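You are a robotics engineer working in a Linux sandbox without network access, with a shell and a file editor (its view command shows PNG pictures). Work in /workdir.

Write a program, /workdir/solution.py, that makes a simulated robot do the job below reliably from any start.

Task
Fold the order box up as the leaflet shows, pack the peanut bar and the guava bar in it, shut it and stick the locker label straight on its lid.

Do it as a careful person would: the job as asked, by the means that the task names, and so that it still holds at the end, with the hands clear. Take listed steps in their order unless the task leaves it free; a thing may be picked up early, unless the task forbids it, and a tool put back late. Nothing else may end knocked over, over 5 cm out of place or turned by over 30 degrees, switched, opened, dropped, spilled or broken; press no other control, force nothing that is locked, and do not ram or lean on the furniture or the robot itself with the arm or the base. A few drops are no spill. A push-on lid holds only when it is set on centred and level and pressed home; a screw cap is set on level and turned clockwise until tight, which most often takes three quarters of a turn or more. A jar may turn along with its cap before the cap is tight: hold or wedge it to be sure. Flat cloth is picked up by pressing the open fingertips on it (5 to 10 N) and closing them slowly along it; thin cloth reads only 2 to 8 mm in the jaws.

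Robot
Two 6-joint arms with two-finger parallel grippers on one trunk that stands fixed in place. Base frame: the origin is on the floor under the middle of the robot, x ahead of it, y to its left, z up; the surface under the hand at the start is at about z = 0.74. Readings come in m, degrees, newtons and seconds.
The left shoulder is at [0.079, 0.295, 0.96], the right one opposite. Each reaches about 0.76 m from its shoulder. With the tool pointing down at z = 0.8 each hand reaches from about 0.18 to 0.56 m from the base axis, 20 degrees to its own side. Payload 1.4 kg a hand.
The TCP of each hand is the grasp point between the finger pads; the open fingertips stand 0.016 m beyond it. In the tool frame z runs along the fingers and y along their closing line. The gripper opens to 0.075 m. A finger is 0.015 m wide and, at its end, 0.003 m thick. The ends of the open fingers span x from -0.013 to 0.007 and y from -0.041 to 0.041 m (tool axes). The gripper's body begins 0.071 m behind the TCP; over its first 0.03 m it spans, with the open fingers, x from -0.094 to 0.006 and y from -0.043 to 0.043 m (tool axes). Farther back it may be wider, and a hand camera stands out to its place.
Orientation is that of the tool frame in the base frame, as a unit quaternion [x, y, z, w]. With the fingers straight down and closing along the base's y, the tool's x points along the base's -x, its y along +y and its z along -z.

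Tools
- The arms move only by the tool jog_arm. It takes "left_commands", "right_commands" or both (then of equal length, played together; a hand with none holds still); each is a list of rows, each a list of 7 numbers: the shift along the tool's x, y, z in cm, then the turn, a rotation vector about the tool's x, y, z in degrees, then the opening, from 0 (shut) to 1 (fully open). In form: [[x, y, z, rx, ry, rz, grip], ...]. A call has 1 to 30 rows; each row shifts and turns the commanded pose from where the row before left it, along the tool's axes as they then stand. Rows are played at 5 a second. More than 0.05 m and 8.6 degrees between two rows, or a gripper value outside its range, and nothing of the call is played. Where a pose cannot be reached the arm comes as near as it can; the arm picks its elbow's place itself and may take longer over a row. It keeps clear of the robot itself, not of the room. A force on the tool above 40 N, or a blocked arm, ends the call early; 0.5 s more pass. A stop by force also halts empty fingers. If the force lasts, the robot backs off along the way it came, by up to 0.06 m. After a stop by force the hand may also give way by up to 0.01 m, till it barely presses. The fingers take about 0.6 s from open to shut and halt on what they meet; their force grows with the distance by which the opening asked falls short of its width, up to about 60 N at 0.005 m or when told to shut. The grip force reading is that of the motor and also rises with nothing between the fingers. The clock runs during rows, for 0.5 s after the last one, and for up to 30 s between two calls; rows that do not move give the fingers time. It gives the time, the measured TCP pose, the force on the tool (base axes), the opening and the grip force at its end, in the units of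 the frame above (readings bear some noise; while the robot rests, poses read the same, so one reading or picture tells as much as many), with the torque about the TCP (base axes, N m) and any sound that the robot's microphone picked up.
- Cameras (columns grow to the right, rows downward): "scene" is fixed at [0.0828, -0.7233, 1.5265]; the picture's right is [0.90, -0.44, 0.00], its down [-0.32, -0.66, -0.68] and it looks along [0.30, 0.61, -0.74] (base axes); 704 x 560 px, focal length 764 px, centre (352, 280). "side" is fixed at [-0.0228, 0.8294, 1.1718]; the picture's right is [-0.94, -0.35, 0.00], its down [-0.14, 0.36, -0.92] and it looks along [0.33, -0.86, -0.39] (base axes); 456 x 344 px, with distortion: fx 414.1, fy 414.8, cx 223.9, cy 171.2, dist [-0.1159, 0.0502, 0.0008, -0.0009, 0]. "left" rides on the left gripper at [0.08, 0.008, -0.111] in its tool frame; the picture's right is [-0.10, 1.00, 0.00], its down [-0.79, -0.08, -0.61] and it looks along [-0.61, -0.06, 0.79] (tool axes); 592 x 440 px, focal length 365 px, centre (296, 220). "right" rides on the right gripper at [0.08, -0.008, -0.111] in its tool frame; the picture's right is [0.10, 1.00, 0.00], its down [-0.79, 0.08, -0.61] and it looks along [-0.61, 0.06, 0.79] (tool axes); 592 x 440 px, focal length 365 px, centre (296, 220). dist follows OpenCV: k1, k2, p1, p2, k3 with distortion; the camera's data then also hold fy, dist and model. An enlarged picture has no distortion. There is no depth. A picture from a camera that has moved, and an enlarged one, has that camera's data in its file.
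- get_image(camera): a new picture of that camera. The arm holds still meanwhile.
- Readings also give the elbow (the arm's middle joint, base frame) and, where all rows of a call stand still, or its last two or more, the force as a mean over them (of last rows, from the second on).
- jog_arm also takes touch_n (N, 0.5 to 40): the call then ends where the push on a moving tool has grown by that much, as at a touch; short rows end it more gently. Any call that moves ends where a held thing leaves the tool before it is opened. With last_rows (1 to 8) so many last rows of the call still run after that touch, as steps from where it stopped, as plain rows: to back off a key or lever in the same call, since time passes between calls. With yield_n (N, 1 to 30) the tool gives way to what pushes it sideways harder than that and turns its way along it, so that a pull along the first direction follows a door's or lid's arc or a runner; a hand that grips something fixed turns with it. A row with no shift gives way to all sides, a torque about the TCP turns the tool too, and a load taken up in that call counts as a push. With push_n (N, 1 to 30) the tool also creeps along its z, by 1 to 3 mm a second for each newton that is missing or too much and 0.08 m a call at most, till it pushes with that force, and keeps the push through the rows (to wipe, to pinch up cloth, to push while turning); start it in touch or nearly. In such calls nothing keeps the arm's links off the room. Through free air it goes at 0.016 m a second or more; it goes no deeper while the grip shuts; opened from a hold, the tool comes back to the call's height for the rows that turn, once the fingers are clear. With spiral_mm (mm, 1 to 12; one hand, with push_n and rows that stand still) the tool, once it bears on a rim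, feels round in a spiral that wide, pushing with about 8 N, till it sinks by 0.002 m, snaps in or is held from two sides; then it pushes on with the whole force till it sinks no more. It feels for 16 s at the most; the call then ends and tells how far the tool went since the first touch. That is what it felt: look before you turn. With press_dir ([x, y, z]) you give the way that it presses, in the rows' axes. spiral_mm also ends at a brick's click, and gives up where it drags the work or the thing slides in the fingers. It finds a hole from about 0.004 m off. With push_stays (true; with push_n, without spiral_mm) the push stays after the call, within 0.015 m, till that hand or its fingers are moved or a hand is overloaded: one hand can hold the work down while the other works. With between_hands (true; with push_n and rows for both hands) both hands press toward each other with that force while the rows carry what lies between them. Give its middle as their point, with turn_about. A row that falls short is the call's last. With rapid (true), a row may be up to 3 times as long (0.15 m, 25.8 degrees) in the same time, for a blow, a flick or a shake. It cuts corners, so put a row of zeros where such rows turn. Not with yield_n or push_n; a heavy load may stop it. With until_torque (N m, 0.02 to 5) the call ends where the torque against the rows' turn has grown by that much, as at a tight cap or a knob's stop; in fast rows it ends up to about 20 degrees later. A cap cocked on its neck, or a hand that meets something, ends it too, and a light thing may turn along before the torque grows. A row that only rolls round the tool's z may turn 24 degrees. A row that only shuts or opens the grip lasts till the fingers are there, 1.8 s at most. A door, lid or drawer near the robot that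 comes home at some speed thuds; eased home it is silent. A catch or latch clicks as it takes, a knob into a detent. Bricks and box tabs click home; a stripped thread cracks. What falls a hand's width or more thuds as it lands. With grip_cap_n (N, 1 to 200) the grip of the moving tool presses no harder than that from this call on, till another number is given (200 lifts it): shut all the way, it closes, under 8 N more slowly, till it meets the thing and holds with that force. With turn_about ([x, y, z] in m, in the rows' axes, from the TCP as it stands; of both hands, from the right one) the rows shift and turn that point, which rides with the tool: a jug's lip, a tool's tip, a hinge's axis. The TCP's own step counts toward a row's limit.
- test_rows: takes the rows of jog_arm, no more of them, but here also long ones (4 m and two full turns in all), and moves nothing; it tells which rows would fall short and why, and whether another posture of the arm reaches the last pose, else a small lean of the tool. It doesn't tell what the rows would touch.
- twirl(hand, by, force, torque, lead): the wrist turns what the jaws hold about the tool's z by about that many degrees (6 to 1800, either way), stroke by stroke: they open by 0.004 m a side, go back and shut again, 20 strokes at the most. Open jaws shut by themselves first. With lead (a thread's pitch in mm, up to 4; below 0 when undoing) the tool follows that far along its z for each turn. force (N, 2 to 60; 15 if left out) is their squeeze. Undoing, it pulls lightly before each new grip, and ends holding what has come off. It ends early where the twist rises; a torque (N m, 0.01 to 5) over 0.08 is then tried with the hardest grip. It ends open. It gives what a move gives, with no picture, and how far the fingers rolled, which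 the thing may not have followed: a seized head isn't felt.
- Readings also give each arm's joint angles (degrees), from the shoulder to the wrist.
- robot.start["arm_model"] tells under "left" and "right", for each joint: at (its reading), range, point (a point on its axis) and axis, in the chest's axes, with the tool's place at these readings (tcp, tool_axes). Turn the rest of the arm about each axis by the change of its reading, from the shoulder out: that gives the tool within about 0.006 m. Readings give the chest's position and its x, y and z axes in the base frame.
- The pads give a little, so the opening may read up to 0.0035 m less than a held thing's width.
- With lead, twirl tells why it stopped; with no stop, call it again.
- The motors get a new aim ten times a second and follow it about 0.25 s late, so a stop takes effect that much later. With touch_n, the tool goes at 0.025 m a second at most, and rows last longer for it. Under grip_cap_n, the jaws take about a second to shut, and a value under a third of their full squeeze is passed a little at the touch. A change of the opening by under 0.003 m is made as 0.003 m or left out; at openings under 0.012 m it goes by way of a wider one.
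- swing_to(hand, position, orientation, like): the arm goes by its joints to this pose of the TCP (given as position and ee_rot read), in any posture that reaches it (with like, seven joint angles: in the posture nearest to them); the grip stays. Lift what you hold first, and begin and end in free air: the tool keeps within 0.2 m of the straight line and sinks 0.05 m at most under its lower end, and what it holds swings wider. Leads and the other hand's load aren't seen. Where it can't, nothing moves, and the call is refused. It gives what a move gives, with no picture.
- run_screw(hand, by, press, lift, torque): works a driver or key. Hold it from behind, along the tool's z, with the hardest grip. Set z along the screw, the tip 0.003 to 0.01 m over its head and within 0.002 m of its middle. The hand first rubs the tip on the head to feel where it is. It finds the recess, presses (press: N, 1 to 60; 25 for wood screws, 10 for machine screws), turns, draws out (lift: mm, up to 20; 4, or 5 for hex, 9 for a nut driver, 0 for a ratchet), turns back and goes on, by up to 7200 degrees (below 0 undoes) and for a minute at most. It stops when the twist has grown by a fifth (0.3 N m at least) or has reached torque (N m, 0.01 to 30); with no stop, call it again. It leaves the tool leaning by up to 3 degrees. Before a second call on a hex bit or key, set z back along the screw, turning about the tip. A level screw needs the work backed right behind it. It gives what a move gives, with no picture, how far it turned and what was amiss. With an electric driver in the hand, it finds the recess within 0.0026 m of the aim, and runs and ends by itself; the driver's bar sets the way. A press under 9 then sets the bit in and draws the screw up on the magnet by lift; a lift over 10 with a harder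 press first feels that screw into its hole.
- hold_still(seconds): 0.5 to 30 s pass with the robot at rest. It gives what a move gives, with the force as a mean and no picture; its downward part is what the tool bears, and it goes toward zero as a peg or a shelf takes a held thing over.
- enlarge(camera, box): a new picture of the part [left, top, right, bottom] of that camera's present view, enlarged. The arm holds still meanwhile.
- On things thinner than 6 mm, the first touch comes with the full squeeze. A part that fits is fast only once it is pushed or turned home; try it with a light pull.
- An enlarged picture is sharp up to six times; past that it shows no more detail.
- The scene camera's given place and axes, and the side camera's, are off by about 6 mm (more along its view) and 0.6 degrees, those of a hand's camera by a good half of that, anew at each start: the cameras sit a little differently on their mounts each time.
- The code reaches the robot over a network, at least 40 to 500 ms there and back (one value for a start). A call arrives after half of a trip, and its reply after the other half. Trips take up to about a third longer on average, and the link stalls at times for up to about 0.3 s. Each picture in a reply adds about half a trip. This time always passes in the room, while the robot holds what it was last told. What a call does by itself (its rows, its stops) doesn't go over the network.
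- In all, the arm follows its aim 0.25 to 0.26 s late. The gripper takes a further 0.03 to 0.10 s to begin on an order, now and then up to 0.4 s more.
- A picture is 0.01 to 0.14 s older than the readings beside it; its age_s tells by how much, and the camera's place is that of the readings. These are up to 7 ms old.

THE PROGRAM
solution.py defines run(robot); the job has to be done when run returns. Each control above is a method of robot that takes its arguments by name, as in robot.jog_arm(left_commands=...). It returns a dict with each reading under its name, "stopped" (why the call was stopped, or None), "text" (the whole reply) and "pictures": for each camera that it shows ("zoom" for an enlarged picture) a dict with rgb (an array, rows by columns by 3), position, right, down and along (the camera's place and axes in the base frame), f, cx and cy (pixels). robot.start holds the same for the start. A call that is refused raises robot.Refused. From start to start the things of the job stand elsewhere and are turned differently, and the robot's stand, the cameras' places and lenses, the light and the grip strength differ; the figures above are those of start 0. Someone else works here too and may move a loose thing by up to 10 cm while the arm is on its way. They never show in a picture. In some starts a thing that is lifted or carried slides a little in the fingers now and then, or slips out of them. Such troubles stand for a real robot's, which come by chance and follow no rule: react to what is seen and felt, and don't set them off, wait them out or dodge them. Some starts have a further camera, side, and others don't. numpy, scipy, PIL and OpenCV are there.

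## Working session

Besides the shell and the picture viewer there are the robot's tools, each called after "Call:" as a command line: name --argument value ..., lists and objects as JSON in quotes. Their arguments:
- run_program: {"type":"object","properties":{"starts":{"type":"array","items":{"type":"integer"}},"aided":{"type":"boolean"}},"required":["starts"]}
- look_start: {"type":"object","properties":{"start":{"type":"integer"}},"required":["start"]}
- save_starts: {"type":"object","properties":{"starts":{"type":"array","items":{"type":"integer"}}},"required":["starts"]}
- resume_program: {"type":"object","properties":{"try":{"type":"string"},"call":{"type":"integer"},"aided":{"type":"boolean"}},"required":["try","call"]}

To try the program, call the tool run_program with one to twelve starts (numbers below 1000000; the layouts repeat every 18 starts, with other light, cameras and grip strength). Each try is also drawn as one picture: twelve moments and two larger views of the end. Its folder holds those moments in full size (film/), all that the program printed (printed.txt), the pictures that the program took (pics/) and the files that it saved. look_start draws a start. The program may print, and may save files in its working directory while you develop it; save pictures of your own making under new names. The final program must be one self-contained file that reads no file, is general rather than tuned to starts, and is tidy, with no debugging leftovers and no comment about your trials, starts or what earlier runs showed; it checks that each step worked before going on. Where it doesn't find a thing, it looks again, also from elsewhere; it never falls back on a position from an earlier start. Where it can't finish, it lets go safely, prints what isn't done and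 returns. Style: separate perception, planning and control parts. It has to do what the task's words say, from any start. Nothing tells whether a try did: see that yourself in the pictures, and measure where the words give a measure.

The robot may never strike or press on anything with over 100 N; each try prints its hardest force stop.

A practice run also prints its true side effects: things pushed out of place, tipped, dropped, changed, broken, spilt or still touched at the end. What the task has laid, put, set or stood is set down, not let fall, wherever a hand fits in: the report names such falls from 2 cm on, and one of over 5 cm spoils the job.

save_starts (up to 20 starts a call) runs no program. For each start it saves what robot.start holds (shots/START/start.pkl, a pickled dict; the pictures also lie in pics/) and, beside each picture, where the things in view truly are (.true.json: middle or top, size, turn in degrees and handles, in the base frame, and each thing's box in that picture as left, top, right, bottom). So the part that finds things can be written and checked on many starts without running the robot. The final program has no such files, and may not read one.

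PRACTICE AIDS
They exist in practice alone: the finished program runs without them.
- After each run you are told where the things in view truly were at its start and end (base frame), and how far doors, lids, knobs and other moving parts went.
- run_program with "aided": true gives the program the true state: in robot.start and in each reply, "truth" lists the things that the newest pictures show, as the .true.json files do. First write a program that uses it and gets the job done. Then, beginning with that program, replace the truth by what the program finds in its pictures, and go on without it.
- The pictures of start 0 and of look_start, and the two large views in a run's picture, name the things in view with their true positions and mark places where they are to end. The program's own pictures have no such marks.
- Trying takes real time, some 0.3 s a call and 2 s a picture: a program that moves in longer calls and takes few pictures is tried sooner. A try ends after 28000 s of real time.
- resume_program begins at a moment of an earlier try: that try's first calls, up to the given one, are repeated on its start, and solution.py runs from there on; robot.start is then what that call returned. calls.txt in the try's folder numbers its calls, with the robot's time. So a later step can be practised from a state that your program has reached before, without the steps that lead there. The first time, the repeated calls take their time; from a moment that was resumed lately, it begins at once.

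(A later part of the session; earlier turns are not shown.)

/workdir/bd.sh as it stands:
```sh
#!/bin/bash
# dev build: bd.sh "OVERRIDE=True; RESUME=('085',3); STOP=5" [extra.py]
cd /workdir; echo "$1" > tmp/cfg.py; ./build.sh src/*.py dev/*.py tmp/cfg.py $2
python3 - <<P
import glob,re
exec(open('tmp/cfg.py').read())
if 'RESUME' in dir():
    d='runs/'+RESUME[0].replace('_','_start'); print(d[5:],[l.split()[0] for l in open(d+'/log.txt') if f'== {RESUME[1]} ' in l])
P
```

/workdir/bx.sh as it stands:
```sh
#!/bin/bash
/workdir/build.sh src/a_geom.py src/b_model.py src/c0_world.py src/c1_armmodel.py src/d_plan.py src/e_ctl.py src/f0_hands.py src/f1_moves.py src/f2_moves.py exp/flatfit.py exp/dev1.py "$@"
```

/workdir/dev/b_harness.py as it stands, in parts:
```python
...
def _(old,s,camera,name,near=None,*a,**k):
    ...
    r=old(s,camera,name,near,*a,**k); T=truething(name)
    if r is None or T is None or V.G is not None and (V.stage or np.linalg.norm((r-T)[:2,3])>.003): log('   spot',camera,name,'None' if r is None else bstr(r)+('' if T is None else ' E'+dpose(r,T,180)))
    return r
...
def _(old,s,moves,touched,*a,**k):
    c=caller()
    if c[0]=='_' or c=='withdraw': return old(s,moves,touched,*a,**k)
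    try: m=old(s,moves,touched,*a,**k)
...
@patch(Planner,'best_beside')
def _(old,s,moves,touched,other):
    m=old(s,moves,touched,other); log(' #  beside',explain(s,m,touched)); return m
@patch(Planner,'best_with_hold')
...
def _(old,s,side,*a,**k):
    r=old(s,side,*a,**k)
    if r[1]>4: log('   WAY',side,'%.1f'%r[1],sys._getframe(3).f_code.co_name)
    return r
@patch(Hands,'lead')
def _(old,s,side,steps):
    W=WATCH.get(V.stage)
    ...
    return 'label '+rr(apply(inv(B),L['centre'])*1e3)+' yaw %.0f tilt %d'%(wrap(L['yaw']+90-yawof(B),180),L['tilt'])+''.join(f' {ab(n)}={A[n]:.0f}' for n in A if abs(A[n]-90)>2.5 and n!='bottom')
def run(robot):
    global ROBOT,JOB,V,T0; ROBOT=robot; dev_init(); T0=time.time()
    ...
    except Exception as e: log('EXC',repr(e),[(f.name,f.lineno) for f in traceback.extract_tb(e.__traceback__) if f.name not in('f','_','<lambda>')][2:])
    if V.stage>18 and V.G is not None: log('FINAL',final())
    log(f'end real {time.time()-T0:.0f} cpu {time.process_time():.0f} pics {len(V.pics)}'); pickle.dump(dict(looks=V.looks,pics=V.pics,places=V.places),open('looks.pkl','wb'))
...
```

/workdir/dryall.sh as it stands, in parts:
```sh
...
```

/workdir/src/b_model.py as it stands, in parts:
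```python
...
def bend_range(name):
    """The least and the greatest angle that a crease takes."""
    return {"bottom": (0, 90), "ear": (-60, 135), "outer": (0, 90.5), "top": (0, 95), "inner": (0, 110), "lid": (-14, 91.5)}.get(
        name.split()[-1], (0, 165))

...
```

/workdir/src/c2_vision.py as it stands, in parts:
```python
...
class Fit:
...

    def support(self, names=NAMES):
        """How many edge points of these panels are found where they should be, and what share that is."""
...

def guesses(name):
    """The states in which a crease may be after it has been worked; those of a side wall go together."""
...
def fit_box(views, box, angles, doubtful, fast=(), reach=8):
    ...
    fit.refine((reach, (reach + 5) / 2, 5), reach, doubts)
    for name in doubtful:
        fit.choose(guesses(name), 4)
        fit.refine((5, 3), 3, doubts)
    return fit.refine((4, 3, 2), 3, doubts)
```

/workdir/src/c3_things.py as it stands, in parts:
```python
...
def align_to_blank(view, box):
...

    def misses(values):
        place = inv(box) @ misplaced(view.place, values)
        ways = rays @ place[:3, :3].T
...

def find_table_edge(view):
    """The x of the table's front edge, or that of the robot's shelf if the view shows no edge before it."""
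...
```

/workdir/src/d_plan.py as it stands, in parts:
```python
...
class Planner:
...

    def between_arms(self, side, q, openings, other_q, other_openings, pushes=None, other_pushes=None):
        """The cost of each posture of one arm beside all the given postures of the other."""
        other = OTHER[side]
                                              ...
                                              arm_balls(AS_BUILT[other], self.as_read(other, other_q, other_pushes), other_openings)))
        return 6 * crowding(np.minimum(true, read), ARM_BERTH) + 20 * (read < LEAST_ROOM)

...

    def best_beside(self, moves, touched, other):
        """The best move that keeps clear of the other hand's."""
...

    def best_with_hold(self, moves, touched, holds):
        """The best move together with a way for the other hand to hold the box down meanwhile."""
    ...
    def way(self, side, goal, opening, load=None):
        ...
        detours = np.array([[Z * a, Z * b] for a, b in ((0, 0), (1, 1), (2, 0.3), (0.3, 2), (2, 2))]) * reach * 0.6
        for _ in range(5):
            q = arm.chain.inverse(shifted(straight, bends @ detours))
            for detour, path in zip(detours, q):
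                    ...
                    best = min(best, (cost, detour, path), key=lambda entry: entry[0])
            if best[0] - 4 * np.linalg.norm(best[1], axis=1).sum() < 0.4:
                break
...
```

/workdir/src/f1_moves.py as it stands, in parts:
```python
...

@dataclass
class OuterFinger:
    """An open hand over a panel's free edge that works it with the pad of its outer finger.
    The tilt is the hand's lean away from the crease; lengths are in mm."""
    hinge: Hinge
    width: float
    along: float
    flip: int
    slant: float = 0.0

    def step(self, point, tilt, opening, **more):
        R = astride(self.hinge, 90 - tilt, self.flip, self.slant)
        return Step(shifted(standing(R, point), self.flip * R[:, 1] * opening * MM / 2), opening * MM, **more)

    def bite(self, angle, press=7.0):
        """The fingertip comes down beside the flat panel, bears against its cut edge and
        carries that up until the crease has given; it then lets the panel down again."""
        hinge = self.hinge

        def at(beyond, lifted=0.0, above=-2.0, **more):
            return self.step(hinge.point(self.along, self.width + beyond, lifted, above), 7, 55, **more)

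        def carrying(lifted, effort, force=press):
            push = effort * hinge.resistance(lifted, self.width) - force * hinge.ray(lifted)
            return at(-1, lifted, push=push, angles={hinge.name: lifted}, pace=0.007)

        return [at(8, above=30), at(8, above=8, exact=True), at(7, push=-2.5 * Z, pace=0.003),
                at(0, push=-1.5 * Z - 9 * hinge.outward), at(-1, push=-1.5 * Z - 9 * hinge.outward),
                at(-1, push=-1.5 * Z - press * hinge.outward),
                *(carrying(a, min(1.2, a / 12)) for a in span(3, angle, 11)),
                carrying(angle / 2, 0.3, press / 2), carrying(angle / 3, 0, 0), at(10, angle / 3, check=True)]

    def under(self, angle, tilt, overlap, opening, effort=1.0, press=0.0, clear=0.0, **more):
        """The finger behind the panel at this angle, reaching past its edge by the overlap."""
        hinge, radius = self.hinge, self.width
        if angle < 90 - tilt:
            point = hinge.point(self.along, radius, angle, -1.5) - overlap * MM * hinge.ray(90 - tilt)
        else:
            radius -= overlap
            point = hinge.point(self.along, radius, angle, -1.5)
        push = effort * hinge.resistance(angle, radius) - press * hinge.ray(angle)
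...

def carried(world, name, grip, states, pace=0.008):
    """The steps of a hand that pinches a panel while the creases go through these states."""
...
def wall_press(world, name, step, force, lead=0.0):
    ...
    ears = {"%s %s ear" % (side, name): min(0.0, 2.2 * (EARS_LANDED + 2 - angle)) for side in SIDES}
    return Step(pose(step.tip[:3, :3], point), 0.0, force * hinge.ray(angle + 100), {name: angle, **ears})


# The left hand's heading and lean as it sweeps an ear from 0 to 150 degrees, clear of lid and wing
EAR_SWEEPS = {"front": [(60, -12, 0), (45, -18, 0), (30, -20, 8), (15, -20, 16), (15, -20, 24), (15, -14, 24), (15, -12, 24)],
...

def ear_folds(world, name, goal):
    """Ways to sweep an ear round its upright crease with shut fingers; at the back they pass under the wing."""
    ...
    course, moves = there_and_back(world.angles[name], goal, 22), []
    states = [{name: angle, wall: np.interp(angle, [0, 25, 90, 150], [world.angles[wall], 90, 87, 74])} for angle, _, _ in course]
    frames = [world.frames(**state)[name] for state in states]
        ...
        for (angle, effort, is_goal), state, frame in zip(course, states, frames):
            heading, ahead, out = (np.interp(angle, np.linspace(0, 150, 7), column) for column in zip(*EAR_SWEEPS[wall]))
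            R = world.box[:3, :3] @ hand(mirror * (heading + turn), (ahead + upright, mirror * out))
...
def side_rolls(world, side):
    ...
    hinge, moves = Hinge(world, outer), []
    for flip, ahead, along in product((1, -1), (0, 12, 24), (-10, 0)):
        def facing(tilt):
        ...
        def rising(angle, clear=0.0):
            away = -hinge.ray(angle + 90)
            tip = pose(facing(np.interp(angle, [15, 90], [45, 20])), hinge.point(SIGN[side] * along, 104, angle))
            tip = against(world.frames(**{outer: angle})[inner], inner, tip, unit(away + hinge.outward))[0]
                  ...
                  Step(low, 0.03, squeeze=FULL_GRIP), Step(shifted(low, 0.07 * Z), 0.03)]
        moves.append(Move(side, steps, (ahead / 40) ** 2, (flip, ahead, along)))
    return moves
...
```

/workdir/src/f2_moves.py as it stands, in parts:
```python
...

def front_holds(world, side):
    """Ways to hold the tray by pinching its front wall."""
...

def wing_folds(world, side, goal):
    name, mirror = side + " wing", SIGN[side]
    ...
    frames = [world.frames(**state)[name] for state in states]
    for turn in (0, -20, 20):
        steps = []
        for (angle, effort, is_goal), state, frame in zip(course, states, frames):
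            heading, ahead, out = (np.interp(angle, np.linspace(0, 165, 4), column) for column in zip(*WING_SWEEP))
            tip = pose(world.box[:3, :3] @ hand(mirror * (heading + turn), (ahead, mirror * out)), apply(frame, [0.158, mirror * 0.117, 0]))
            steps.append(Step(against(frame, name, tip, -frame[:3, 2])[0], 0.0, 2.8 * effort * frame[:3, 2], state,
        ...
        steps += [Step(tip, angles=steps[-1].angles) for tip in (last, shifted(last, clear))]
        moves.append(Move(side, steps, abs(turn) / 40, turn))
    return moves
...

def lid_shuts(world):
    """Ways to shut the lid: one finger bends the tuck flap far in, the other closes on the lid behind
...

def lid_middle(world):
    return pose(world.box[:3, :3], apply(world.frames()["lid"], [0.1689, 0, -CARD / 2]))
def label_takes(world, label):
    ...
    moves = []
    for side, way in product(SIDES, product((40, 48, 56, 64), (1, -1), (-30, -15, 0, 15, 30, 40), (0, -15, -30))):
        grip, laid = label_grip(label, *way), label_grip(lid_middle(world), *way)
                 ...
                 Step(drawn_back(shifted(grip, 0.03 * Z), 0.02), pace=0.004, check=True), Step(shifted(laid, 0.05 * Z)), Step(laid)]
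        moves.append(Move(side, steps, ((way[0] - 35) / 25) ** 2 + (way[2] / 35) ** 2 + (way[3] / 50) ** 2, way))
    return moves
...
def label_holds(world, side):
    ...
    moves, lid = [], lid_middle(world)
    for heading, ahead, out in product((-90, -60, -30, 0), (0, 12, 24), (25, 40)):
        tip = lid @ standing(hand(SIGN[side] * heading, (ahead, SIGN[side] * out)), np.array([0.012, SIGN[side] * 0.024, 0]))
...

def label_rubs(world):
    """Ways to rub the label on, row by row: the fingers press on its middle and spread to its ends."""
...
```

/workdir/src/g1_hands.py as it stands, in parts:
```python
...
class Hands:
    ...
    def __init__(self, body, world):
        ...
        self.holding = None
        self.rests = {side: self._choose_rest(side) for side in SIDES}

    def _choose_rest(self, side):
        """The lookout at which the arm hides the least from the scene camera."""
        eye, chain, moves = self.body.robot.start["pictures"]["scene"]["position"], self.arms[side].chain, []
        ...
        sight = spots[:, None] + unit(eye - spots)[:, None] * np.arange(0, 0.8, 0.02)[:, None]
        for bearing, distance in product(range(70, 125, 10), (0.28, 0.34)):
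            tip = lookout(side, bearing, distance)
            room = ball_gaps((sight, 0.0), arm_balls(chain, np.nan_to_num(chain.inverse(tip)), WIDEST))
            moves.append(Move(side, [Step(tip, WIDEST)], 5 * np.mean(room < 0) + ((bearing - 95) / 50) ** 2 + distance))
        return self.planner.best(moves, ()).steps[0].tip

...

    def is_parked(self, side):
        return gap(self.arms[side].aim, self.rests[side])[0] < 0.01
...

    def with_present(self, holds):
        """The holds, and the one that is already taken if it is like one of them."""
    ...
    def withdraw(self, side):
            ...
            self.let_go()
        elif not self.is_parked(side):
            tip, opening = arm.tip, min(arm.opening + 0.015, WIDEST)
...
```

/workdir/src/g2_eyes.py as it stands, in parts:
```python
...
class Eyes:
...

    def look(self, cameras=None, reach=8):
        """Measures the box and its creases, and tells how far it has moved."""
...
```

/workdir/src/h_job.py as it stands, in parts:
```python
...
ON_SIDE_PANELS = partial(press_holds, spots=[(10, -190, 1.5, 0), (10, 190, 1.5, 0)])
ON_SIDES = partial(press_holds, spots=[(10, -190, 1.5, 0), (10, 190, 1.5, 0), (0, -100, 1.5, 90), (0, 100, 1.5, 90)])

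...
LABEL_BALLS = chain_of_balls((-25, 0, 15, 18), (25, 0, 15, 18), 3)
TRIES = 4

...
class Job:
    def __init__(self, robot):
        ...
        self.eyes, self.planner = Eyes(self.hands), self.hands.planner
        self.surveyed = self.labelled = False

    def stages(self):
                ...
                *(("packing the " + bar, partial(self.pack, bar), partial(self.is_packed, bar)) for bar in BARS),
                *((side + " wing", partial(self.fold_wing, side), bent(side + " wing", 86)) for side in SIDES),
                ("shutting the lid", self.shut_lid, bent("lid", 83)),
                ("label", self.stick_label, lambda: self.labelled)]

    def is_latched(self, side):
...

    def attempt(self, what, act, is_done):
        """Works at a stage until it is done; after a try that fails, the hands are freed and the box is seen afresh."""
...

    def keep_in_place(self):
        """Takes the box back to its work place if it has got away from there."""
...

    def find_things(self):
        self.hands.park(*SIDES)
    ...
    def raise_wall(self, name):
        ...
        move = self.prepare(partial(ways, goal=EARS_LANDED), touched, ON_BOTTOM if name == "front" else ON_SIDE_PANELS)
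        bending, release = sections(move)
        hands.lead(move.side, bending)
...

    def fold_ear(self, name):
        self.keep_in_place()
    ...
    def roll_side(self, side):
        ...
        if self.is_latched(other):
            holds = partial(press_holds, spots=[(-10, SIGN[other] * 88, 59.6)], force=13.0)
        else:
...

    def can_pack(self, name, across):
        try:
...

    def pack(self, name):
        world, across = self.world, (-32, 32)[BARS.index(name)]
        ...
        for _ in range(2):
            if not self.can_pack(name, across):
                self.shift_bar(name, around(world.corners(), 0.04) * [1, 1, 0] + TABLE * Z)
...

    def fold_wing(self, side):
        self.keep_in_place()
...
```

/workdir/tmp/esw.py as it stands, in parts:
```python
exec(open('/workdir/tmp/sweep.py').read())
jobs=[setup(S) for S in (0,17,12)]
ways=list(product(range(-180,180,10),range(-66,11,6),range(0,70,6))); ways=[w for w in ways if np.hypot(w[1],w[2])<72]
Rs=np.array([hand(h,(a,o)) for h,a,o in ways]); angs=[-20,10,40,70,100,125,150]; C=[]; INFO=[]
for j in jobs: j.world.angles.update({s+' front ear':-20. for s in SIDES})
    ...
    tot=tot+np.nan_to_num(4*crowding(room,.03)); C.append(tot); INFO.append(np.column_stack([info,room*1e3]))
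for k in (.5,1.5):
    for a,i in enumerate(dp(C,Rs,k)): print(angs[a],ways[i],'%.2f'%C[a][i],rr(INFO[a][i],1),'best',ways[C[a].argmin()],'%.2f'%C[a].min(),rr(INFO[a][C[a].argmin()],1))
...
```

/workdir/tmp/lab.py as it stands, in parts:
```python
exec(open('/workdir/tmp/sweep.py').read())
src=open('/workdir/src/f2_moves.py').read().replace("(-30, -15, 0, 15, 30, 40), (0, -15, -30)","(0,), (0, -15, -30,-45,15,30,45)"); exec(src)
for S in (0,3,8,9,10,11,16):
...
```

View /workdir/tmp/m.png

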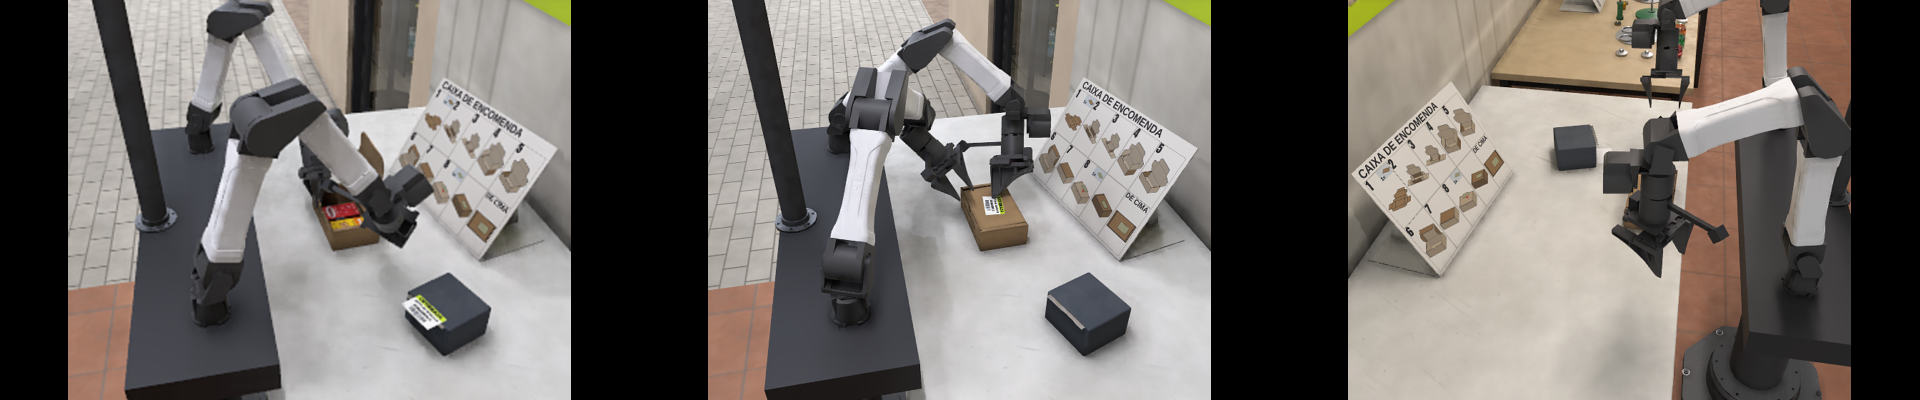

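```bash
cd /workdir && cp -r src src_old3 && python3 - <<'E'
from ed import *
f='src/f1_moves.py'
cut(f,'# The left hand\'s heading and lean as it sweeps an ear','def ear_folds','''# An ear's angle, and the left hand's heading and lean as it sweeps it there, clear of lid and wing
EAR_SWEEPS = {"front": [(0, 60, -12, 0), (25, 45, -18, 0), (50, 30, -20, 8), (75, 15, -20, 16), (100, 15, -20, 24), (150, 15, -12, 24)],
              "back": [(-20, -10, 6, 42), (10, 10, -18, 48), (40, 10, -18, 48), (100, 30, -30, 48), (125, 40, -36, 48), (150, 50, -42, 42)]}


def looked_up(table, key):
    keys, *columns = zip(*table)
    return [np.interp(key, keys, column) for column in columns]


''')
sub(f,"np.interp(angle, [0, 25, 90, 150], [world.angles[wall], 90, 87, 74])","np.interp(angle, [0, 25, 100, 150], [world.angles[wall], 91, 89, 80])")
sub(f,"heading, ahead, out = (np.interp(angle, np.linspace(0, 150, 7), column) for column in zip(*EAR_SWEEPS[wall]))","heading, ahead, out = looked_up(EAR_SWEEPS[wall], angle)")
sub(f,"force * hinge.ray(angle + 100)","force * hinge.ray(angle + 112)")
sub(f,'''def carried(''','''def pinch_hold(world, side, R, spot, force, panels, cost, note):
    """A hold on an upright wall, which is pinched at this spot (box frame, mm) and pushed down."""
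    tip = pose(world.box[:3, :3] @ R, apply(world.box, np.array(spot) * MM))
    steps = [Step(shifted(tip, 0.052 * Z), 0.036), Step(tip, 0.036, exact=True), Step(tip, squeeze=force), Step(tip, push=-12 * Z)]
    return Move(side, steps, cost, note, panels)


def front_holds(world, side):
    return [pinch_hold(world, side, hand(-SIGN[side] * 90, (0, SIGN[side] * out)), (-56.5, SIGN[side] * 38, 33), 25.0,
                       ["front"], abs(out - 38) / 16, out) for out in (38, 30, 46)]


def side_holds(world, side):
    return [pinch_hold(world, side, hand(0, (-back, 0)), (along, SIGN[side] * 89.8, 30), 16.0,
                       side_panels(side), abs(back - 25) / 25, (along, back)) for along, back in product((-20, -5, 10), (15, 25, 35, 45))]


def carried(''')
f='src/f2_moves.py'
cut(f,'def front_holds','def wing_folds','''# A wing's angle, and the left hand's heading and lean as it sweeps it there, under the tuck flap
WING_SWEEP = [(0, -70, 0, 60), (55, -70, -10, 62), (110, -72, -22, 68), (165, -78, -26, 77)]


''')
sub(f,"for turn in (0, -20, 20):","for turn, upright in product((0, -20, 20), (0, 18)):")
sub(f,"heading, ahead, out = (np.interp(angle, np.linspace(0, 165, 4), column) for column in zip(*WING_SWEEP))\n","heading, ahead, out = looked_up(WING_SWEEP, angle)\n            out -= np.interp(angle, [55, 120], [upright, 0])\n")
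sub(f,"abs(turn) / 40, turn))","abs(turn) / 40 + upright / 50, (turn, upright)))")
cut(f,'def lid_shuts','def lid_middle','''@dataclass
class Wedge:
    """A hand astride the ridge between the lid and its bent tuck flap, leaning to its own side by the slant."""
    world: World
    side: str
    slant: float

    def facing(self, lean):
        """The hand's orientation, leaning toward the box's front, and the way from its front finger to its rear one."""
        mirror = SIGN[self.side]
        R = self.world.box[:3, :3] @ rot(Y, -lean) @ hand(-90 * mirror, (0, self.slant * mirror))
        return R, mirror * R[:, 1]

    def on(self, name, beyond, state):
        """The point of a panel's outside that lies this many mm beyond the ridge, and the way into the panel there."""
        frame = self.world.frames(**state)[name]
        return apply(frame, np.array([223.6 + beyond, SIGN[self.side] * 28, -1.5]) * MM), frame[:3, 2]

    def step(self, lid, tuck, spare=0.0, push=0.0, clear=0.0, radius=30.0, **more):
        """The front finger bears on the tuck flap at this radius; the rear one keeps the spare mm from the lid."""
        state, lean = {"lid": lid, "tuck": tuck}, max(lid - 38, 0)
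        (R, rearward), (front, _), (ridge, inward) = self.facing(lean), self.on("tuck", radius, state), self.on("lid", 0, state)
        opening = min((ridge - front) @ inward / (rearward @ inward) + spare * MM, WIDEST)
        push = push * self.world.box[:3, :3] @ [sin(lean / 2), 0, -cos(lean / 2)]
        return Step(pose(R, front + rearward * opening / 2 + clear * MM * Z), opening, push, state, 0.005, **more)

    def pressing(self, lid, lean, push, clear=0.0, **more):
        """The rear finger bears on the lid."""
        state, (R, rearward) = {"lid": lid, "tuck": 100.0}, self.facing(lean)
        return Step(pose(R, self.on("lid", -32, state)[0] - 0.02 * rearward + clear * MM * Z), 0.04, -push * Z, state, 0.005, **more)


def wedges(world):
    return [Wedge(world, side, slant) for side, slant in product(SIDES, (15, 25, 35))]


def tuck_flattenings(world):
    """Ways to fold the bent tuck flap flat against the upright lid, so that it springs back to more than square."""
    moves, lid, tuck = [], world.angles["lid"], world.angles["tuck"]
    for wedge in wedges(world):
        at = partial(wedge.step, lid)
        steps = [at(tuck, 25, clear=35), at(tuck, 25, clear=15, exact=True)]
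        steps += [at(bent, spare, push, radius=radius, tracked=True)
                  for bent, spare, push, radius in ((tuck + 15, 15, 2.5, 28), (110, 4, 4, 28), (130, 0, 4, 34), (145, 0, 3, 42))]
        flat = at(176, radius=42)
        wide = replace(at(100, 12, radius=50), tip=shifted(flat.tip, -0.02 * world.box[:3, 0]), opening=0.07)
        steps += [at(160, 0, 1.5, radius=42), flat, replace(flat, opening=0.0, squeeze=15.0), replace(flat, opening=0.0, dwell=SETTING),
                  replace(flat, opening=0.016, squeeze=FULL_GRIP), wide, replace(wide, tip=shifted(wide.tip, 0.065 * Z))]
        moves.append(Move(wedge.side, steps, abs(wedge.slant - 20) / 30, wedge.slant))
    return moves


def lid_shuts(world):
    """Ways to shut the lid: one finger bends the tuck flap far in, the other closes on the lid behind
    it, and the two carry that wedge down until the flap is inside the front wall. The rear finger
    then presses the lid home."""
    moves, lid, tuck = [], max(world.angles["lid"], 0.0), world.angles["tuck"]
    for wedge in wedges(world):
        steps = [wedge.step(lid, tuck, 25, clear=35), wedge.step(lid, tuck, 25, clear=15, exact=True),
                 wedge.step(lid + 4, 106, 10, 1.5, tracked=True)]
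        steps += [wedge.step(down, 113, 0, np.interp(down, [20, 60], [2.5, 1.8]), tracked=True) for down in span(min(lid + 16, 60), 75, 16)]
        steps[-1].check = True
        steps += [wedge.pressing(76, 15, 2), wedge.pressing(78, -6, 2), wedge.pressing(90, -6, 3),
                  wedge.pressing(91, -6, 10, dwell=SETTING), wedge.pressing(90, -6, 0), wedge.pressing(90, -6, 0, 50)]
        moves.append(Move(wedge.side, steps, abs(wedge.slant - 25) / 30, wedge.slant))
    return moves


PINCH = np.array([-0.011, 0.0, 0.003])  # where the fingers meet on the label
DROOP = 16.0  # the angle at which it hangs from them


def label_grip(label, angle, flip, slant):
    """The tip pose that pinches the label's near edge by its faces, with the hand raised by the angle."""
    return label @ pose(rot(Y, angle - 90) @ hand(-90 * flip, (0, slant)), PINCH)


def hanging_strip(label):
    """The pose of the coloured strip of a label that hangs in the fingers in this pose."""
    return label @ turn_about(PINCH, Y, DROOP) @ inv(STRIP_TO_LABEL)


''')
sub(f,"(1, -1), (-30, -15, 0, 15, 30, 40), (0, -15, -30))","(1, -1), (0, -15, -30, 15, 30))")
sub(f," + (way[2] / 35) ** 2 + (way[3] / 50) ** 2, way))"," + (way[2] / 40) ** 2, way))")
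sub(f,"product((-90, -60, -30, 0), (0, 12, 24), (25, 40))","product((-120, -90, -60, -30, 0), (0, 12, 24), (25, 40, 52))")
cut(f,'def label_rubs',None,'''def label_presses(world):
    """Ways to press the label on all over, from its middle outward, with both fingertips."""
    moves, lid = [], lid_middle(world)
    for side, lean in product(SIDES, (0, -12, -24)):
        steps = []
        for opening, row in product((0.008, 0.027, 0.046, 0.064), (0.0, 0.015, -0.015)):
            tip = lid @ standing(hand(0, (lean, 0)), row * X)
            above = Step(shifted(tip, 0.008 * Z), opening)
            steps += [replace(above, exact=not steps), Step(tip, opening, pace=0.004), *[Step(tip, opening, -7 * Z)] * 3, above, above]
        moves.append(Move(side, [Step(shifted(steps[0].tip, 0.03 * Z))] + steps, (lean / 16) ** 2, lean))
    return moves
''')
f='src/d_plan.py'
sub(f,"other_pushes=None):\n","other_pushes=None, berth=ARM_BERTH):\n")
sub(f,"np.minimum(true, read), ARM_BERTH)","np.minimum(true, read), berth)")
cut(f,'    def best_beside','    def best_with_hold','''    def least_cost(self, moves, touched):
        try:
            return self.ranked(moves, touched)[0][0].cost
        except Failure:
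            return np.inf

    def best_beside(self, moves, touched, other, berth=ARM_BERTH):
        """The best move that keeps clear of the other hand's."""
        other_q = self.arms[other.side].chain.inverse(np.array([step.tip for step in other.steps]))

        def cost(entry):
            (move, q), pair = entry, (entry[0], other)
            openings, pushes = ([np.array([getattr(step, part) for step in m.steps]) for m in pair] for part in ("opening", "push"))
            return move.cost + self.between_arms(move.side, q, openings[0], other_q, openings[1], *pushes, berth).max()

        return min(self.ranked(moves, touched)[:45], key=cost)[0]

''')
f='src/g1_hands.py'
sub(f,"self.rests = {side: self._choose_rest(side) for side in SIDES}","self.rests = {side: self._rests(side) for side in SIDES}")
sub(f,'''    def _choose_rest(self, side):
        """The lookout at which the arm hides the least from the scene camera."""''','''    def _rests(self, side):
        """The lookouts at which an arm may wait, each at the cost of what it hides from the scene camera."""''')
sub(f,"(0.28, 0.34)):","(0.28, 0.34, 0.5, 0.62)):")
sub(f,"** 2 + distance))\n        return self.planner.best(moves, ()).steps[0].tip","** 2 + distance + 2 * (distance > 0.4)))\n        return moves")
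cut(f,'    def is_parked','    def with_present','''    def is_at(self, move):
        return gap(self.arms[move.side].aim, move.steps[0].tip)[0] < 0.01

    def rest(self, move):
        if not self.is_at(move):
            self.travel(move.side, move.steps[0].tip, WIDEST)

    def park(self, *sides):
        for side in sides:
            self.rest(self.planner.best(self.rests[side], ()))

    def approach(self, move):
        """Brings a hand to the start of its move; the other one gets out of its way unless it holds the box."""
        if not self.holding:
            self.rest(self.planner.best_beside(self.rests[OTHER[move.side]], (), move, 0.05))
        self.travel(move.side, move.steps[0].tip, move.steps[0].opening)

''')
sub(f,"elif not self.is_parked(side):","elif not any(map(self.is_at, self.rests[side])):")
f='src/b_model.py'
sub(f,'''"inner": (0, 110), "lid": (-14, 91.5)}.get(
        name.split()[-1], (0, 165))''','''"inner": (0, 110), "lid": (-14, 91.5),
            "wing": (-90, 165)}.get(name.split()[-1], (0, 165))''')
f='src/c3_things.py'
cut(f,'        def misses(values):\n            return ((view.project(apply(slid','def find_table_edge','''        def placed(values):
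            return shifted(slid(start, [*values[:2], wrap(values[2], 180)]), values[4] * MM * Z)

        def misses(values):
            return np.r_[((view.project(apply(placed(values), corners)) @ ways).max(axis=0) - extent) * pixel - values[3],
                         values[4] / view.doubt[0] * 0.8]

        best = min((least_squares(misses, [0, 0, yaw, 0, 0], loss="soft_l1", f_scale=0.7, max_nfev=25) for yaw in (-60, 1, 60)),
                   key=lambda result: result.cost)
        if np.percentile(np.abs(best.fun), 90) < 2.2 and abs(best.x[3]) < 2 + 2 * pixel and abs(best.x[4]) < 12:
            return placed(best.x) @ (STRIP_TO_LABEL if name == "label" else np.eye(4))
    return None


def fit_strip(views, guess):
    """The pose of the label's strip in the air, near the guess, where a part of it may be hidden; None if no view shows it."""
    ends, lines = np.outer((-0.5, 0.5), LOOKS["label"][1] * Y), []
    for view in views:
        pixel = (inv(view.place) @ guess)[2, 3] / view.f / MM
        for _, outline in patches(view, "label", guess[2, 3])[:1]:
            middle, sides, angle = cv2.minAreaRect(outline)
            if max(sides) * pixel > 30 and np.linalg.norm(view.project(guess[:3, 3]) - middle) * pixel < 40:
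                lines.append((view, middle, rot(Z, angle + 90 * (sides[1] > sides[0]))[:2, :2] * pixel, max(sides) * pixel))

    def misses(values):
        rows = [values / (8, 8, 6, 6, 1, 10)]
        for view, middle, axes, length in lines:
            along, across = ((view.project(apply(guess @ nudge(values), ends)) - middle) @ axes).T
            hidden = abs(np.ptp(view.project(apply(guess, ends)) @ axes[:, 0]) - length)
            rows.append([along.mean() / (2 + hidden), across.mean() / 2, (across[1] - across[0]) / (1 + hidden / 10)])
        return np.concatenate(rows)

    return guess @ nudge(least_squares(misses, np.zeros(6), loss="soft_l1", f_scale=2).x) if lines else None


''')
f='src/c2_vision.py'
cut(f,'    def support(','def guesses','''    def tally(self):
        """For each panel, how many of its edge points are found where they should be, and how many should be seen."""
        return sum(np.array([np.bincount(seen.panel, seen.length * kind, len(NAMES)) for kind in (seen.found, ~seen.covered)])
                   for seen in self.sightings(2.5))

    def support(self):
        """How many edge points are found where they should be, and what share that is."""
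        good, total = self.tally().sum(axis=1)
        return good, good / (total + 1)


''')
sub(f,'''    for name in doubtful:
        fit.choose(guesses(name), 4)
        fit.refine((5, 3), 3, doubts)
''','''    for name in doubtful:
        fit.choose(guesses(name), 4)
        fit.refine((5, 3), 3, doubts)
    for name, good, total in zip(NAMES, *fit.tally()):
        if name.endswith(("wing", "ear", "tuck")) and name in doubts and total > 20 + 4 * good:
            fit.choose(guesses(name), 4)
''')
f='src/g2_eyes.py'
sub(f,'''    def look(self''','''    def held_strip(self, guess):
        return fit_strip([self.view(camera, around(guess[:3, 3], 0.07)) for camera in (*self.fixed, *SIDES)], guess)

    def label_on(self, lid):
        """The pose of the label if it is seen on the lid, else None."""
        for camera in in_turn(self.fixed, SIDES):
            label = self.spot(camera, "label", lid, lid[2, 3])
            if label is not None and gap(label, lid)[0] < 0.04:
                return label
        return None

    def look(self''')
f='src/h_job.py'
sub(f,"(0, -100, 1.5, 90), (0, 100, 1.5, 90)])","*((0, v, 1.5, 90) for v in (-100, -60, 60, 100))])")
sub(f,"self.surveyed = self.labelled = False","self.surveyed = self.label_taken = self.labelled = False")
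sub(f,'''                *((side + " wing", partial(self.fold_wing, side), bent(side + " wing", 86)) for side in SIDES),
                ("shutting the lid", self.shut_lid, bent("lid", 83)),
                ("label", self.stick_label, lambda: self.labelled)]
''','''                ("tuck flap", self.fold_tuck, bent("tuck", 88)),
                *((side + " wing", partial(self.fold_wing, side), bent(side + " wing", 88)) for side in SIDES),
                ("shutting the lid", self.shut_lid, bent("lid", 82)),
                ("laying the label", self.lay_label, self.is_label_laid),
                ("pressing the label on", self.press_label, lambda: self.labelled)]
''')
sub(f,'''    def attempt(''','''    def is_label_laid(self):
        return self.label_taken and self.eyes.label_on(lid_middle(self.world)) is not None

    def attempt(''')
cut(f,'    def keep_in_place','    def find_things','''    def keep_in_place(self, yaw=0.0):
        """Takes the box back to its work place if it has got away from there and a hand can get at it."""
        goal = slid(work_place(self.world), (0, 0, yaw))
        (distance, angle), ways = gap(self.world.box, goal), partial(box_returns, goal=goal)
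        if (distance > 0.02 or angle > 6) and self.planner.least_cost(ways(self.world), FRONT) < 4:
            move = self.prepare(ways, FRONT)
            self.hands.lead(move.side, move.steps)
            self.eyes.look(reach=15)

''')
cut(f,'        bending, release = sections(move)','    def fold_ear','''        (bending, release), planned, force = sections(move), world.box, 8.0

        def press(force, lead=0.0):
            return wall_press(world, name, moved(bending, world.box @ inv(planned))[-1], force, lead)

        hands.lead(move.side, bending)
        while force < 27:
            hands.lead(move.side, [press(force, 3.0)])
            self.eyes.look()
            lack = UPRIGHT / KEPT - world.angles[name]
            if lack < 1.8:
                break
            force += np.clip(lack / 2.2, 1.0, 2.8)
        hands.lead(move.side, [replace(press(force / 2), dwell=SETTING)] + moved(release, world.box @ inv(planned)))
        self.eyes.look()

''')
sub(f,"holds = partial(press_holds, spots=[(-10, SIGN[other] * 88, 59.6)], force=13.0)","holds = partial(side_holds, side=other)")
cut(f,'    def can_pack','    def pack(','')
sub(f,"if not self.can_pack(name, across):","if self.planner.least_cost(bar_packs(world, world.bars[name], across), [name]) > 5:")
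cut(f,'    def fold_wing','def run(','''    def fold_tuck(self):
        self.keep_in_place()
        if self.world.angles["tuck"] < 55:
            self.make(partial(tuck_folds, goal=122), ["tuck"])
            expect(self.world.angles["tuck"] >= 55, "the tuck flap sprang back")
        self.make(tuck_flattenings, ["tuck", "lid"])

    def fold_wing(self, side):
        self.keep_in_place()
        self.make(partial(wing_folds, side=side, goal=165), [side + " wing"], partial(front_holds, side=OTHER[side]))

    def label_cost(self, yaw):
        """How hard it would be to get the label onto the shut box if that were turned so."""
        world = copy(self.world)
        world.box, world.angles = slid(work_place(world), (0, 0, yaw)), {**world.angles, **SHUT}
        return Planner(world, self.hands.arms).least_cost(label_takes(world, world.label), ["feeder", "lid"]) + (yaw / 40) ** 2

    def shut_lid(self):
        world, hands = self.world, self.hands
        self.keep_in_place(min((0, 15, 30, 45, -15, -30), key=self.label_cost))
        move = self.prepare(lid_shuts, ["tuck", "lid"])
        tucking, pressing = sections(move)
        hands.lead(move.side, tucking)
        planned = world.box
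        self.eyes.look(reach=15)
        expect(world.angles["lid"] > 64 and world.angles["tuck"] > 92, "the tuck flap isn't inside the front wall")
        hands.lead(move.side, moved(pressing, world.box @ inv(planned)))
        self.eyes.look(reach=12)

    def lay_label(self):
        world, hands, eyes = self.world, self.hands, self.eyes
        world.angles, world.fast = {**world.angles, **SHUT}, set(NAMES)
        move, _ = self.reach_for("label", world.label, partial(label_takes, world), ["feeder", "lid"])
        side, self.label_taken = move.side, True
        hands.lead(side, sections(move)[0])
        grip, strip = label_grip(np.eye(4), *move.note), hanging_strip(np.eye(4))
        hands.travel(side, shifted(lid_middle(world) @ grip, 0.035 * Z), load=LABEL_BALLS)
        hands.park(OTHER[side])
        eyes.look()
        seen = eyes.held_strip(hands.arms[side].tip @ inv(grip) @ strip)
        expect(seen is not None, "the label isn't in the fingers")
        laid = strip @ inv(seen) @ hands.arms[side].tip
        laid[2, 3] = grip[2, 3]
        laying = label_laying(world, side, lid_middle(world) @ laid)
        hold = self.planner.best_beside(label_holds(world, OTHER[side]), ["lid"], laying, 0.08)
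        down, out = sections(laying)
        hands.lead(side, down)
        hands.travel(hold.side, hold.steps[0].tip, 0.0)
        hands.take_hold(hold)
        hands.lead(side, out)
        hands.park(side)
        hands.let_go()
        hands.park(hold.side)
        eyes.look()

    def press_label(self):
        self.make(label_presses, ["lid"])
        self.hands.park(*SIDES)
        lid = lid_middle(self.world)
        label = self.eyes.label_on(lid)
        expect(label is not None and apart(label, lid) < 0.015, "the label isn't seen straight on the lid")
        self.labelled = True


''')
sub(f,'TRIES = 4','SHUT = {"lid": 91.0, "tuck": 90.0}\nTRIES = 4')
f='dev/b_harness.py'
sub(f,"if c[0]=='_' or c=='withdraw': return","if c[0]=='_' or c in('withdraw','park'): return")
sub(f,"""def _(old,s,moves,touched,other):
    m=old(s,moves,touched,other); log(' #  beside',explain(s,m,touched)); return m""","""def _(old,s,moves,touched,other,*a):
    m=old(s,moves,touched,other,*a)
    if caller()!='approach': log(' #  beside',explain(s,m,touched))
    elif m.cost>2.3: log(' #  far rest',m.side,'%.1f'%m.cost)
    return m
@patch(Eyes,'held_strip')
def _(old,s,g):
    if DRY: return g
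    r=old(s,g); t=V.truth['locker label']; T=truething('label'); L=g@STRIP_TO_LABEL; F=pose(rot(Z,yawof(L)),L[:3,3]); loc=lambda p:rr(apply(inv(F),p)*1e3)
    log('   held true',loc(T[:3,3]),'yaw %.1f tilt %d'%(wrap(yawof(T)-yawof(F),180),t['tilt']),'seen',None if r is None else loc((r@STRIP_TO_LABEL)[:3,3])+' yaw/roll'+rr(np.degrees((inv(F)@r)[[0,2],1])*[-1,1],1)); return r
@patch(Eyes,'label_on')
def _(old,s,lid): return lid if DRY else old(s,lid)""")
sub(f,"if V.stage>18 and","if V.stage>19 and")
sub(f,"' E'+dpose(r,T,180)))","' E'+dpose(r,T,180)+' z%.0f'%((r-T)[2,3]*1e3)))")
E
grep -n "support(" -r dev tmp/rep.py | cut -c1-160; cat tmp/dryall.py; ./dryall.sh
```

```text
for S in map(int,ARGS):
    try: dry(S,False)
    except Exception as e: OUT.append('EXC '+repr(e)+str(traceback.extract_tb(e.__traceback__)[-1]))
    open(f'dry{S}.txt','w').write('\n'.join(OUT)); o=[]
    for l in OUT:
        c=re.search(r' c(\d+\.\d)',l)
        if (c and float(c[1])>5.5 or re.search('FAIL|WAY|why|EXC',l)) and l not in o: o.append(l)
    print(f'S{S} shifts',sum('bar_shifts' in l for l in OUT),'slides',sum('slide_blank L' in l for l in OUT),OUT[-1]+''.join('\n  '+l[:150] for l in o[:4]),flush=True)
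S0 shifts 2 slides 0 t=865 calls 287
S1 shifts 2 slides 2 t=897 calls 297
   # back_wall_folds L (-30, 30) c9.2 leaflet:0@2 lw:5@12 | hold R (10, -190, 1.5, 0) c0.3 
S2 shifts 2 slides 4 t=881 calls 294
S3 shifts 0 slides 0 t=844 calls 275
   # back_wall_folds R (60, 15) c6.2 feeder:11@0 rw:5@2 | hold L (10, 190, 1.5, 0) c0.3 
S4 shifts 1 slides 1 t=838 calls 274
     WAY right 8.0 rest
S5 shifts 1 slides 0 t=847 calls 274
S6 shifts 1 slides 0 t=851 calls 277
S7 shifts 2 slides 1 t=852 calls 280
S8 shifts 1 slides 1 t=903 calls 297
   # back_wall_folds R (30, 30) c7.5 leaflet:5@2 rw:5@12 | hold L (10, 190, 1.5, 0) c0.3 
   # ear_folds L (-15, 0) c21.4 leaflet:-31@1 | hold R (0, -60, 1.5, 90) c0.3 
S9 shifts 1 slides 1 t=913 calls 298
S10 shifts 2 slides 0 t=897 calls 294
S11 shifts 0 slides 1 t=836 calls 271
   # side_rolls R (1, 24, -10) c6.6 feeder:-3@1 ARM:18@11 | hold same
     WAY left 9.0 lay_label
S12 shifts 1 slides 1 t=828 calls 273
S13 shifts 2 slides 2 t=858 calls 284
S14 shifts 0 slides 2 t=819 calls 267
S15 shifts 2 slides 0 t=836 calls 275
S16 shifts 2 slides 2 t=956 calls 318
   # back_wall_folds R (30, 30) c6.2 leaflet:11@2 rw:5@12 | hold L (10, 190, 1.5, 0) c0.3 
   # ear_folds L (-15, 0) c25.4 leaflet:-36@1 | hold R (0, -60, 1.5, 90) c0.3 
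S17 shifts 3 slides 1 t=919 calls 309
   # side_rolls R (1, 24, -10) c6.0 feeder:-3@1 ARM:21@11 | hold same
   # bar_shifts L ((25, 0), ([0.32, 0.3 ])) c6.8 
```

```bash
cd /workdir && sed -e 's/for S in (0,17,12)/for S in (8,16,17)/' -e '/^for a,w in zip/d' -e 's/for k in (.5,1.5)/for k in (.7,)/' -e 's/angs=\[-20/angs=[-25/' tmp/esw.py > tmp/esw2.py; time python3 off.py tmp/esw2.py; grep -B3 -A1 WAY tmp/dry4.txt tmp/dry11.txt | cut -c1-170; grep -h "ear_folds\|box_ret" tmp/dry16.txt | cut -c1-120
```

```text
-25 (10, -12, 48) 0.72 0.7,21.0,26.9 best (20, -12, 48) 0.66 0.5,22.0,32.0
10 (10, -12, 48) 0.12 0.5,10.0,32.0 best (0, -6, 48) 0.07 0.5,8.0,29.5
40 (10, -18, 48) 0.07 0.4,8.0,34.1 best (0, -24, 48) 0.07 0.5,8.0,30.6
70 (20, -24, 48) 0.06 0.4,7.0,32.4 best (10, -30, 48) 0.05 0.4,7.0,31.9
100 (30, -30, 48) 0.04 0.4,6.0,31.0 best (0, -48, 12) 0.03 0.5,5.0,30.5
125 (40, -36, 48) 0.02 0.4,4.0,32.7 best (40, -42, 42) 0.02 0.4,4.0,30.7
150 (50, -42, 42) 0.02 0.4,4.0,29.7 best (60, -42, 36) 0.02 0.4,4.0,32.5
tmp/dry4.txt- # slide_blank L ((-35, 185), 0, (0, 0)) c0.5 
tmp/dry4.txt- #  beside R ((35, -185), 0, (0, 0)) c0.6 
tmp/dry4.txt- # first_folds L (-30, 1) c2.6  | hold R (100, -75, 1.5) c0.4  margin7
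tmp/dry4.txt:   WAY right 8.0 rest
tmp/dry4.txt-== 2 front wall
--
tmp/dry11.txt-== 20 laying the label
tmp/dry11.txt- # label_takes R (56, -1, 0) c0.7 
tmp/dry11.txt- #  beside L (-30, 12, 40) c0.2 
tmp/dry11.txt:   WAY left 9.0 lay_label
tmp/dry11.txt-== 21 pressing the label on
 # box_returns L (1, 0, 38) c0.0 
 # ear_folds L (-15, 0) c25.4 leaflet:-36@1 | hold R (0, -60, 1.5, 90) c0.3 
 # ear_folds L (0, 0) c-0.2  | hold same
 # ear_folds R (0, 0) c0.4  | hold L (10, 190, 1.5, 0) c0.0 
 # ear_folds R (0, 0) c0.1  | hold same
 # box_returns L (1, 0, 38) c0.0 
real	0m14.129s
user	0m13.682s
sys	0m1.344s
```

```bash
cd /workdir && python3 - <<'E'
from ed import *
sub('src/f1_moves.py',"[(-20, -10, 6, 42), (10, 10, -18, 48), (40, 10, -18, 48),","[(10, 10, -12, 48), (40, 10, -18, 48),")
sub('src/f1_moves.py',"for flip, ahead, along in product((1, -1), (0, 12, 24), (-10, 0)):","for flip, ahead, along, low in product((1, -1), (0, 12, 24), (-10, 0), (45, 34)):")
sub('src/f1_moves.py',"[15, 90], [45, 20]","[15, 90], [low, 20]")
sub('src/f1_moves.py',"(ahead / 40) ** 2, (flip, ahead, along)","(ahead / 40) ** 2 + (45 - low) / 15, (flip, ahead, along, low)")
sub('src/d_plan.py',"        for _ in range(5):\n            q = arm","        for tolerated in [0.4] * 4 + [2.0] * 8:\n            q = arm")
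sub('src/d_plan.py',".sum() < 0.4:",".sum() < tolerated:")
cut('dev/b_harness.py',"    if r[1]>4: log('   WAY'","    return r","""    if r[1]>4:
        A=s.arms[side]; O=s.arms[OTHER[side]]; b=arm_balls(A.chain,r[0],a[1]); g,_=s.gaps(b,Step(None),()); g['ARM']=ball_gaps(b,arm_balls(O.chain,O.true_joints,O.opening)); g['OWN']=s.own_room(side,r[0],a[1])
        log('   WAY',side,'%.1f'%r[1],sys._getframe(3).f_code.co_name,*(f'{ab(n)}:{v.min()*1e3:.0f}@{v.argmin()}' for n,v in g.items() if v.min()<(.02 if n.isupper() else .008)))
""")
E
./dryall.sh "4 8 17" "11 16"
cat > exp/e50.py <<'E'
def main(job):
    global lid_middle
    w=job.world; job.attempt(*job.stages()[0]); V.stage=20; log('== 20 label')
    B=w.box; A=dict(w.angles); w.angles.update({n:90. for n in NAMES if n!='bottom'}); bars,w.bars=w.bars,{}; yaw=min((0, 15, 30, 45, -15, -30), key=job.label_cost); w.box=slid(work_place(w),(0,0,yaw)); L=lid_middle(w); w.box=B; w.angles=A; w.bars=bars
    SHUT.clear(); lid_middle=lambda w:L; log('   yaw',yaw)
    def st(tag):
        t=V.truth['locker label']; T=truething('label'); a=job.hands.arms[V.side]; log('   ',tag,'L'+rr(apply(inv(V.L0),T[:3,3])*1e3),'y%.0f t%d'%(wrap(yawof(T)-yawof(V.L0),180),t['tilt']),'tip'+rr(apply(inv(V.L0),a.tip[:3,3])*1e3),'o%.1f'%(a.opening*1e3))
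    old=Hands.lead
    def lead(s,side,steps):
        V.side=side; V.L0=truething('label')
        for part,tag in ((steps[:4],'in'),(steps[4:6],'pinch'),(steps[6:7],'lift'),(steps[7:],'off')):
            old(s,side,part)
            for c in ('scene',side)[:1+(tag=='in')]: job.eyes.view(c,around(V.L0[:3,3],.06))
            st(tag)
    Hands.lead=lead
    def stop(*a): raise KeyError('stop')
    globals()['label_laying']=stop
    try: job.lay_label()
    except KeyError: pass
    V.stage=0
E
./bd.sh "OVERRIDE=False; TRIES=3" exp/e50.py
```

```text
S4 shifts 1 slides 1 EXC ValueError('The truth value of an array with more than one element is ambiguous. Use a.any() or a.all()')<FrameSummary file /workdir/src/d_plan.py, line 163 in ranked>
  EXC ValueError('The truth value of an array with more than one element is ambiguous. Use a.any() or a.all()')<FrameSummary file /workdir/src/d_plan.py
S8 shifts 1 slides 1 EXC ValueError('The truth value of an array with more than one element is ambiguous. Use a.any() or a.all()')<FrameSummary file /workdir/src/d_plan.py, line 163 in ranked>
   # back_wall_folds R (30, 30) c7.5 leaflet:5@2 rw:5@12 | hold L (10, 190, 1.5, 0) c0.3 
  EXC ValueError('The truth value of an array with more than one element is ambiguous. Use a.any() or a.all()')<FrameSummary file /workdir/src/d_plan.py
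S17 shifts 1 slides 1 EXC ValueError('The truth value of an array with more than one element is ambiguous. Use a.any() or a.all()')<FrameSummary file /workdir/src/d_plan.py, line 163 in ranked>
  EXC ValueError('The truth value of an array with more than one element is ambiguous. Use a.any() or a.all()')<FrameSummary file /workdir/src/d_plan.py
S11 shifts 0 slides 1 EXC ValueError('The truth value of an array with more than one element is ambiguous. Use a.any() or a.all()')<FrameSummary file /workdir/src/d_plan.py, line 163 in ranked>
  EXC ValueError('The truth value of an array with more than one element is ambiguous. Use a.any() or a.all()')<FrameSummary file /workdir/src/d_plan.py
S16 shifts 2 slides 2 EXC ValueError('The truth value of an array with more than one element is ambiguous. Use a.any() or a.all()')<FrameSummary file /workdir/src/d_plan.py, line 163 in ranked>
   # back_wall_folds R (30, 30) c6.2 leaflet:11@2 rw:5@12 | hold L (10, 190, 1.5, 0) c0.3 
  EXC ValueError('The truth value of an array with more than one element is ambiguous. Use a.any() or a.all()')<FrameSummary file /workdir/src/d_plan.py
```

```bash
cd /workdir && python3 - <<'E'
from ed import *
sub('src/f1_moves.py',"along, low in product","along, first_tilt in product")
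sub('src/f1_moves.py',"[low, 20]","[first_tilt, 20]")
sub('src/f1_moves.py',"(45 - low) / 15, (flip, ahead, along, low)","(45 - first_tilt) / 15, (flip, ahead, along, first_tilt)")
E
./dryall.sh "4 8 17" "11 16"; ./bd.sh "OVERRIDE=False; TRIES=3" exp/e50.py
```

```text
S4 shifts 1 slides 1 t=842 calls 277
S8 shifts 1 slides 1 t=906 calls 299
   # back_wall_folds R (30, 30) c7.5 leaflet:5@2 rw:5@12 | hold L (10, 190, 1.5, 0) c0.3 
S17 shifts 3 slides 1 t=920 calls 310
   # bar_shifts L ((25, 0), ([0.32, 0.3 ])) c6.8 
S11 shifts 0 slides 1 t=838 calls 272
S16 shifts 2 slides 2 t=959 calls 321
   # back_wall_folds R (30, 30) c6.2 leaflet:11@2 rw:5@12 | hold L (10, 190, 1.5, 0) c0.3 
```

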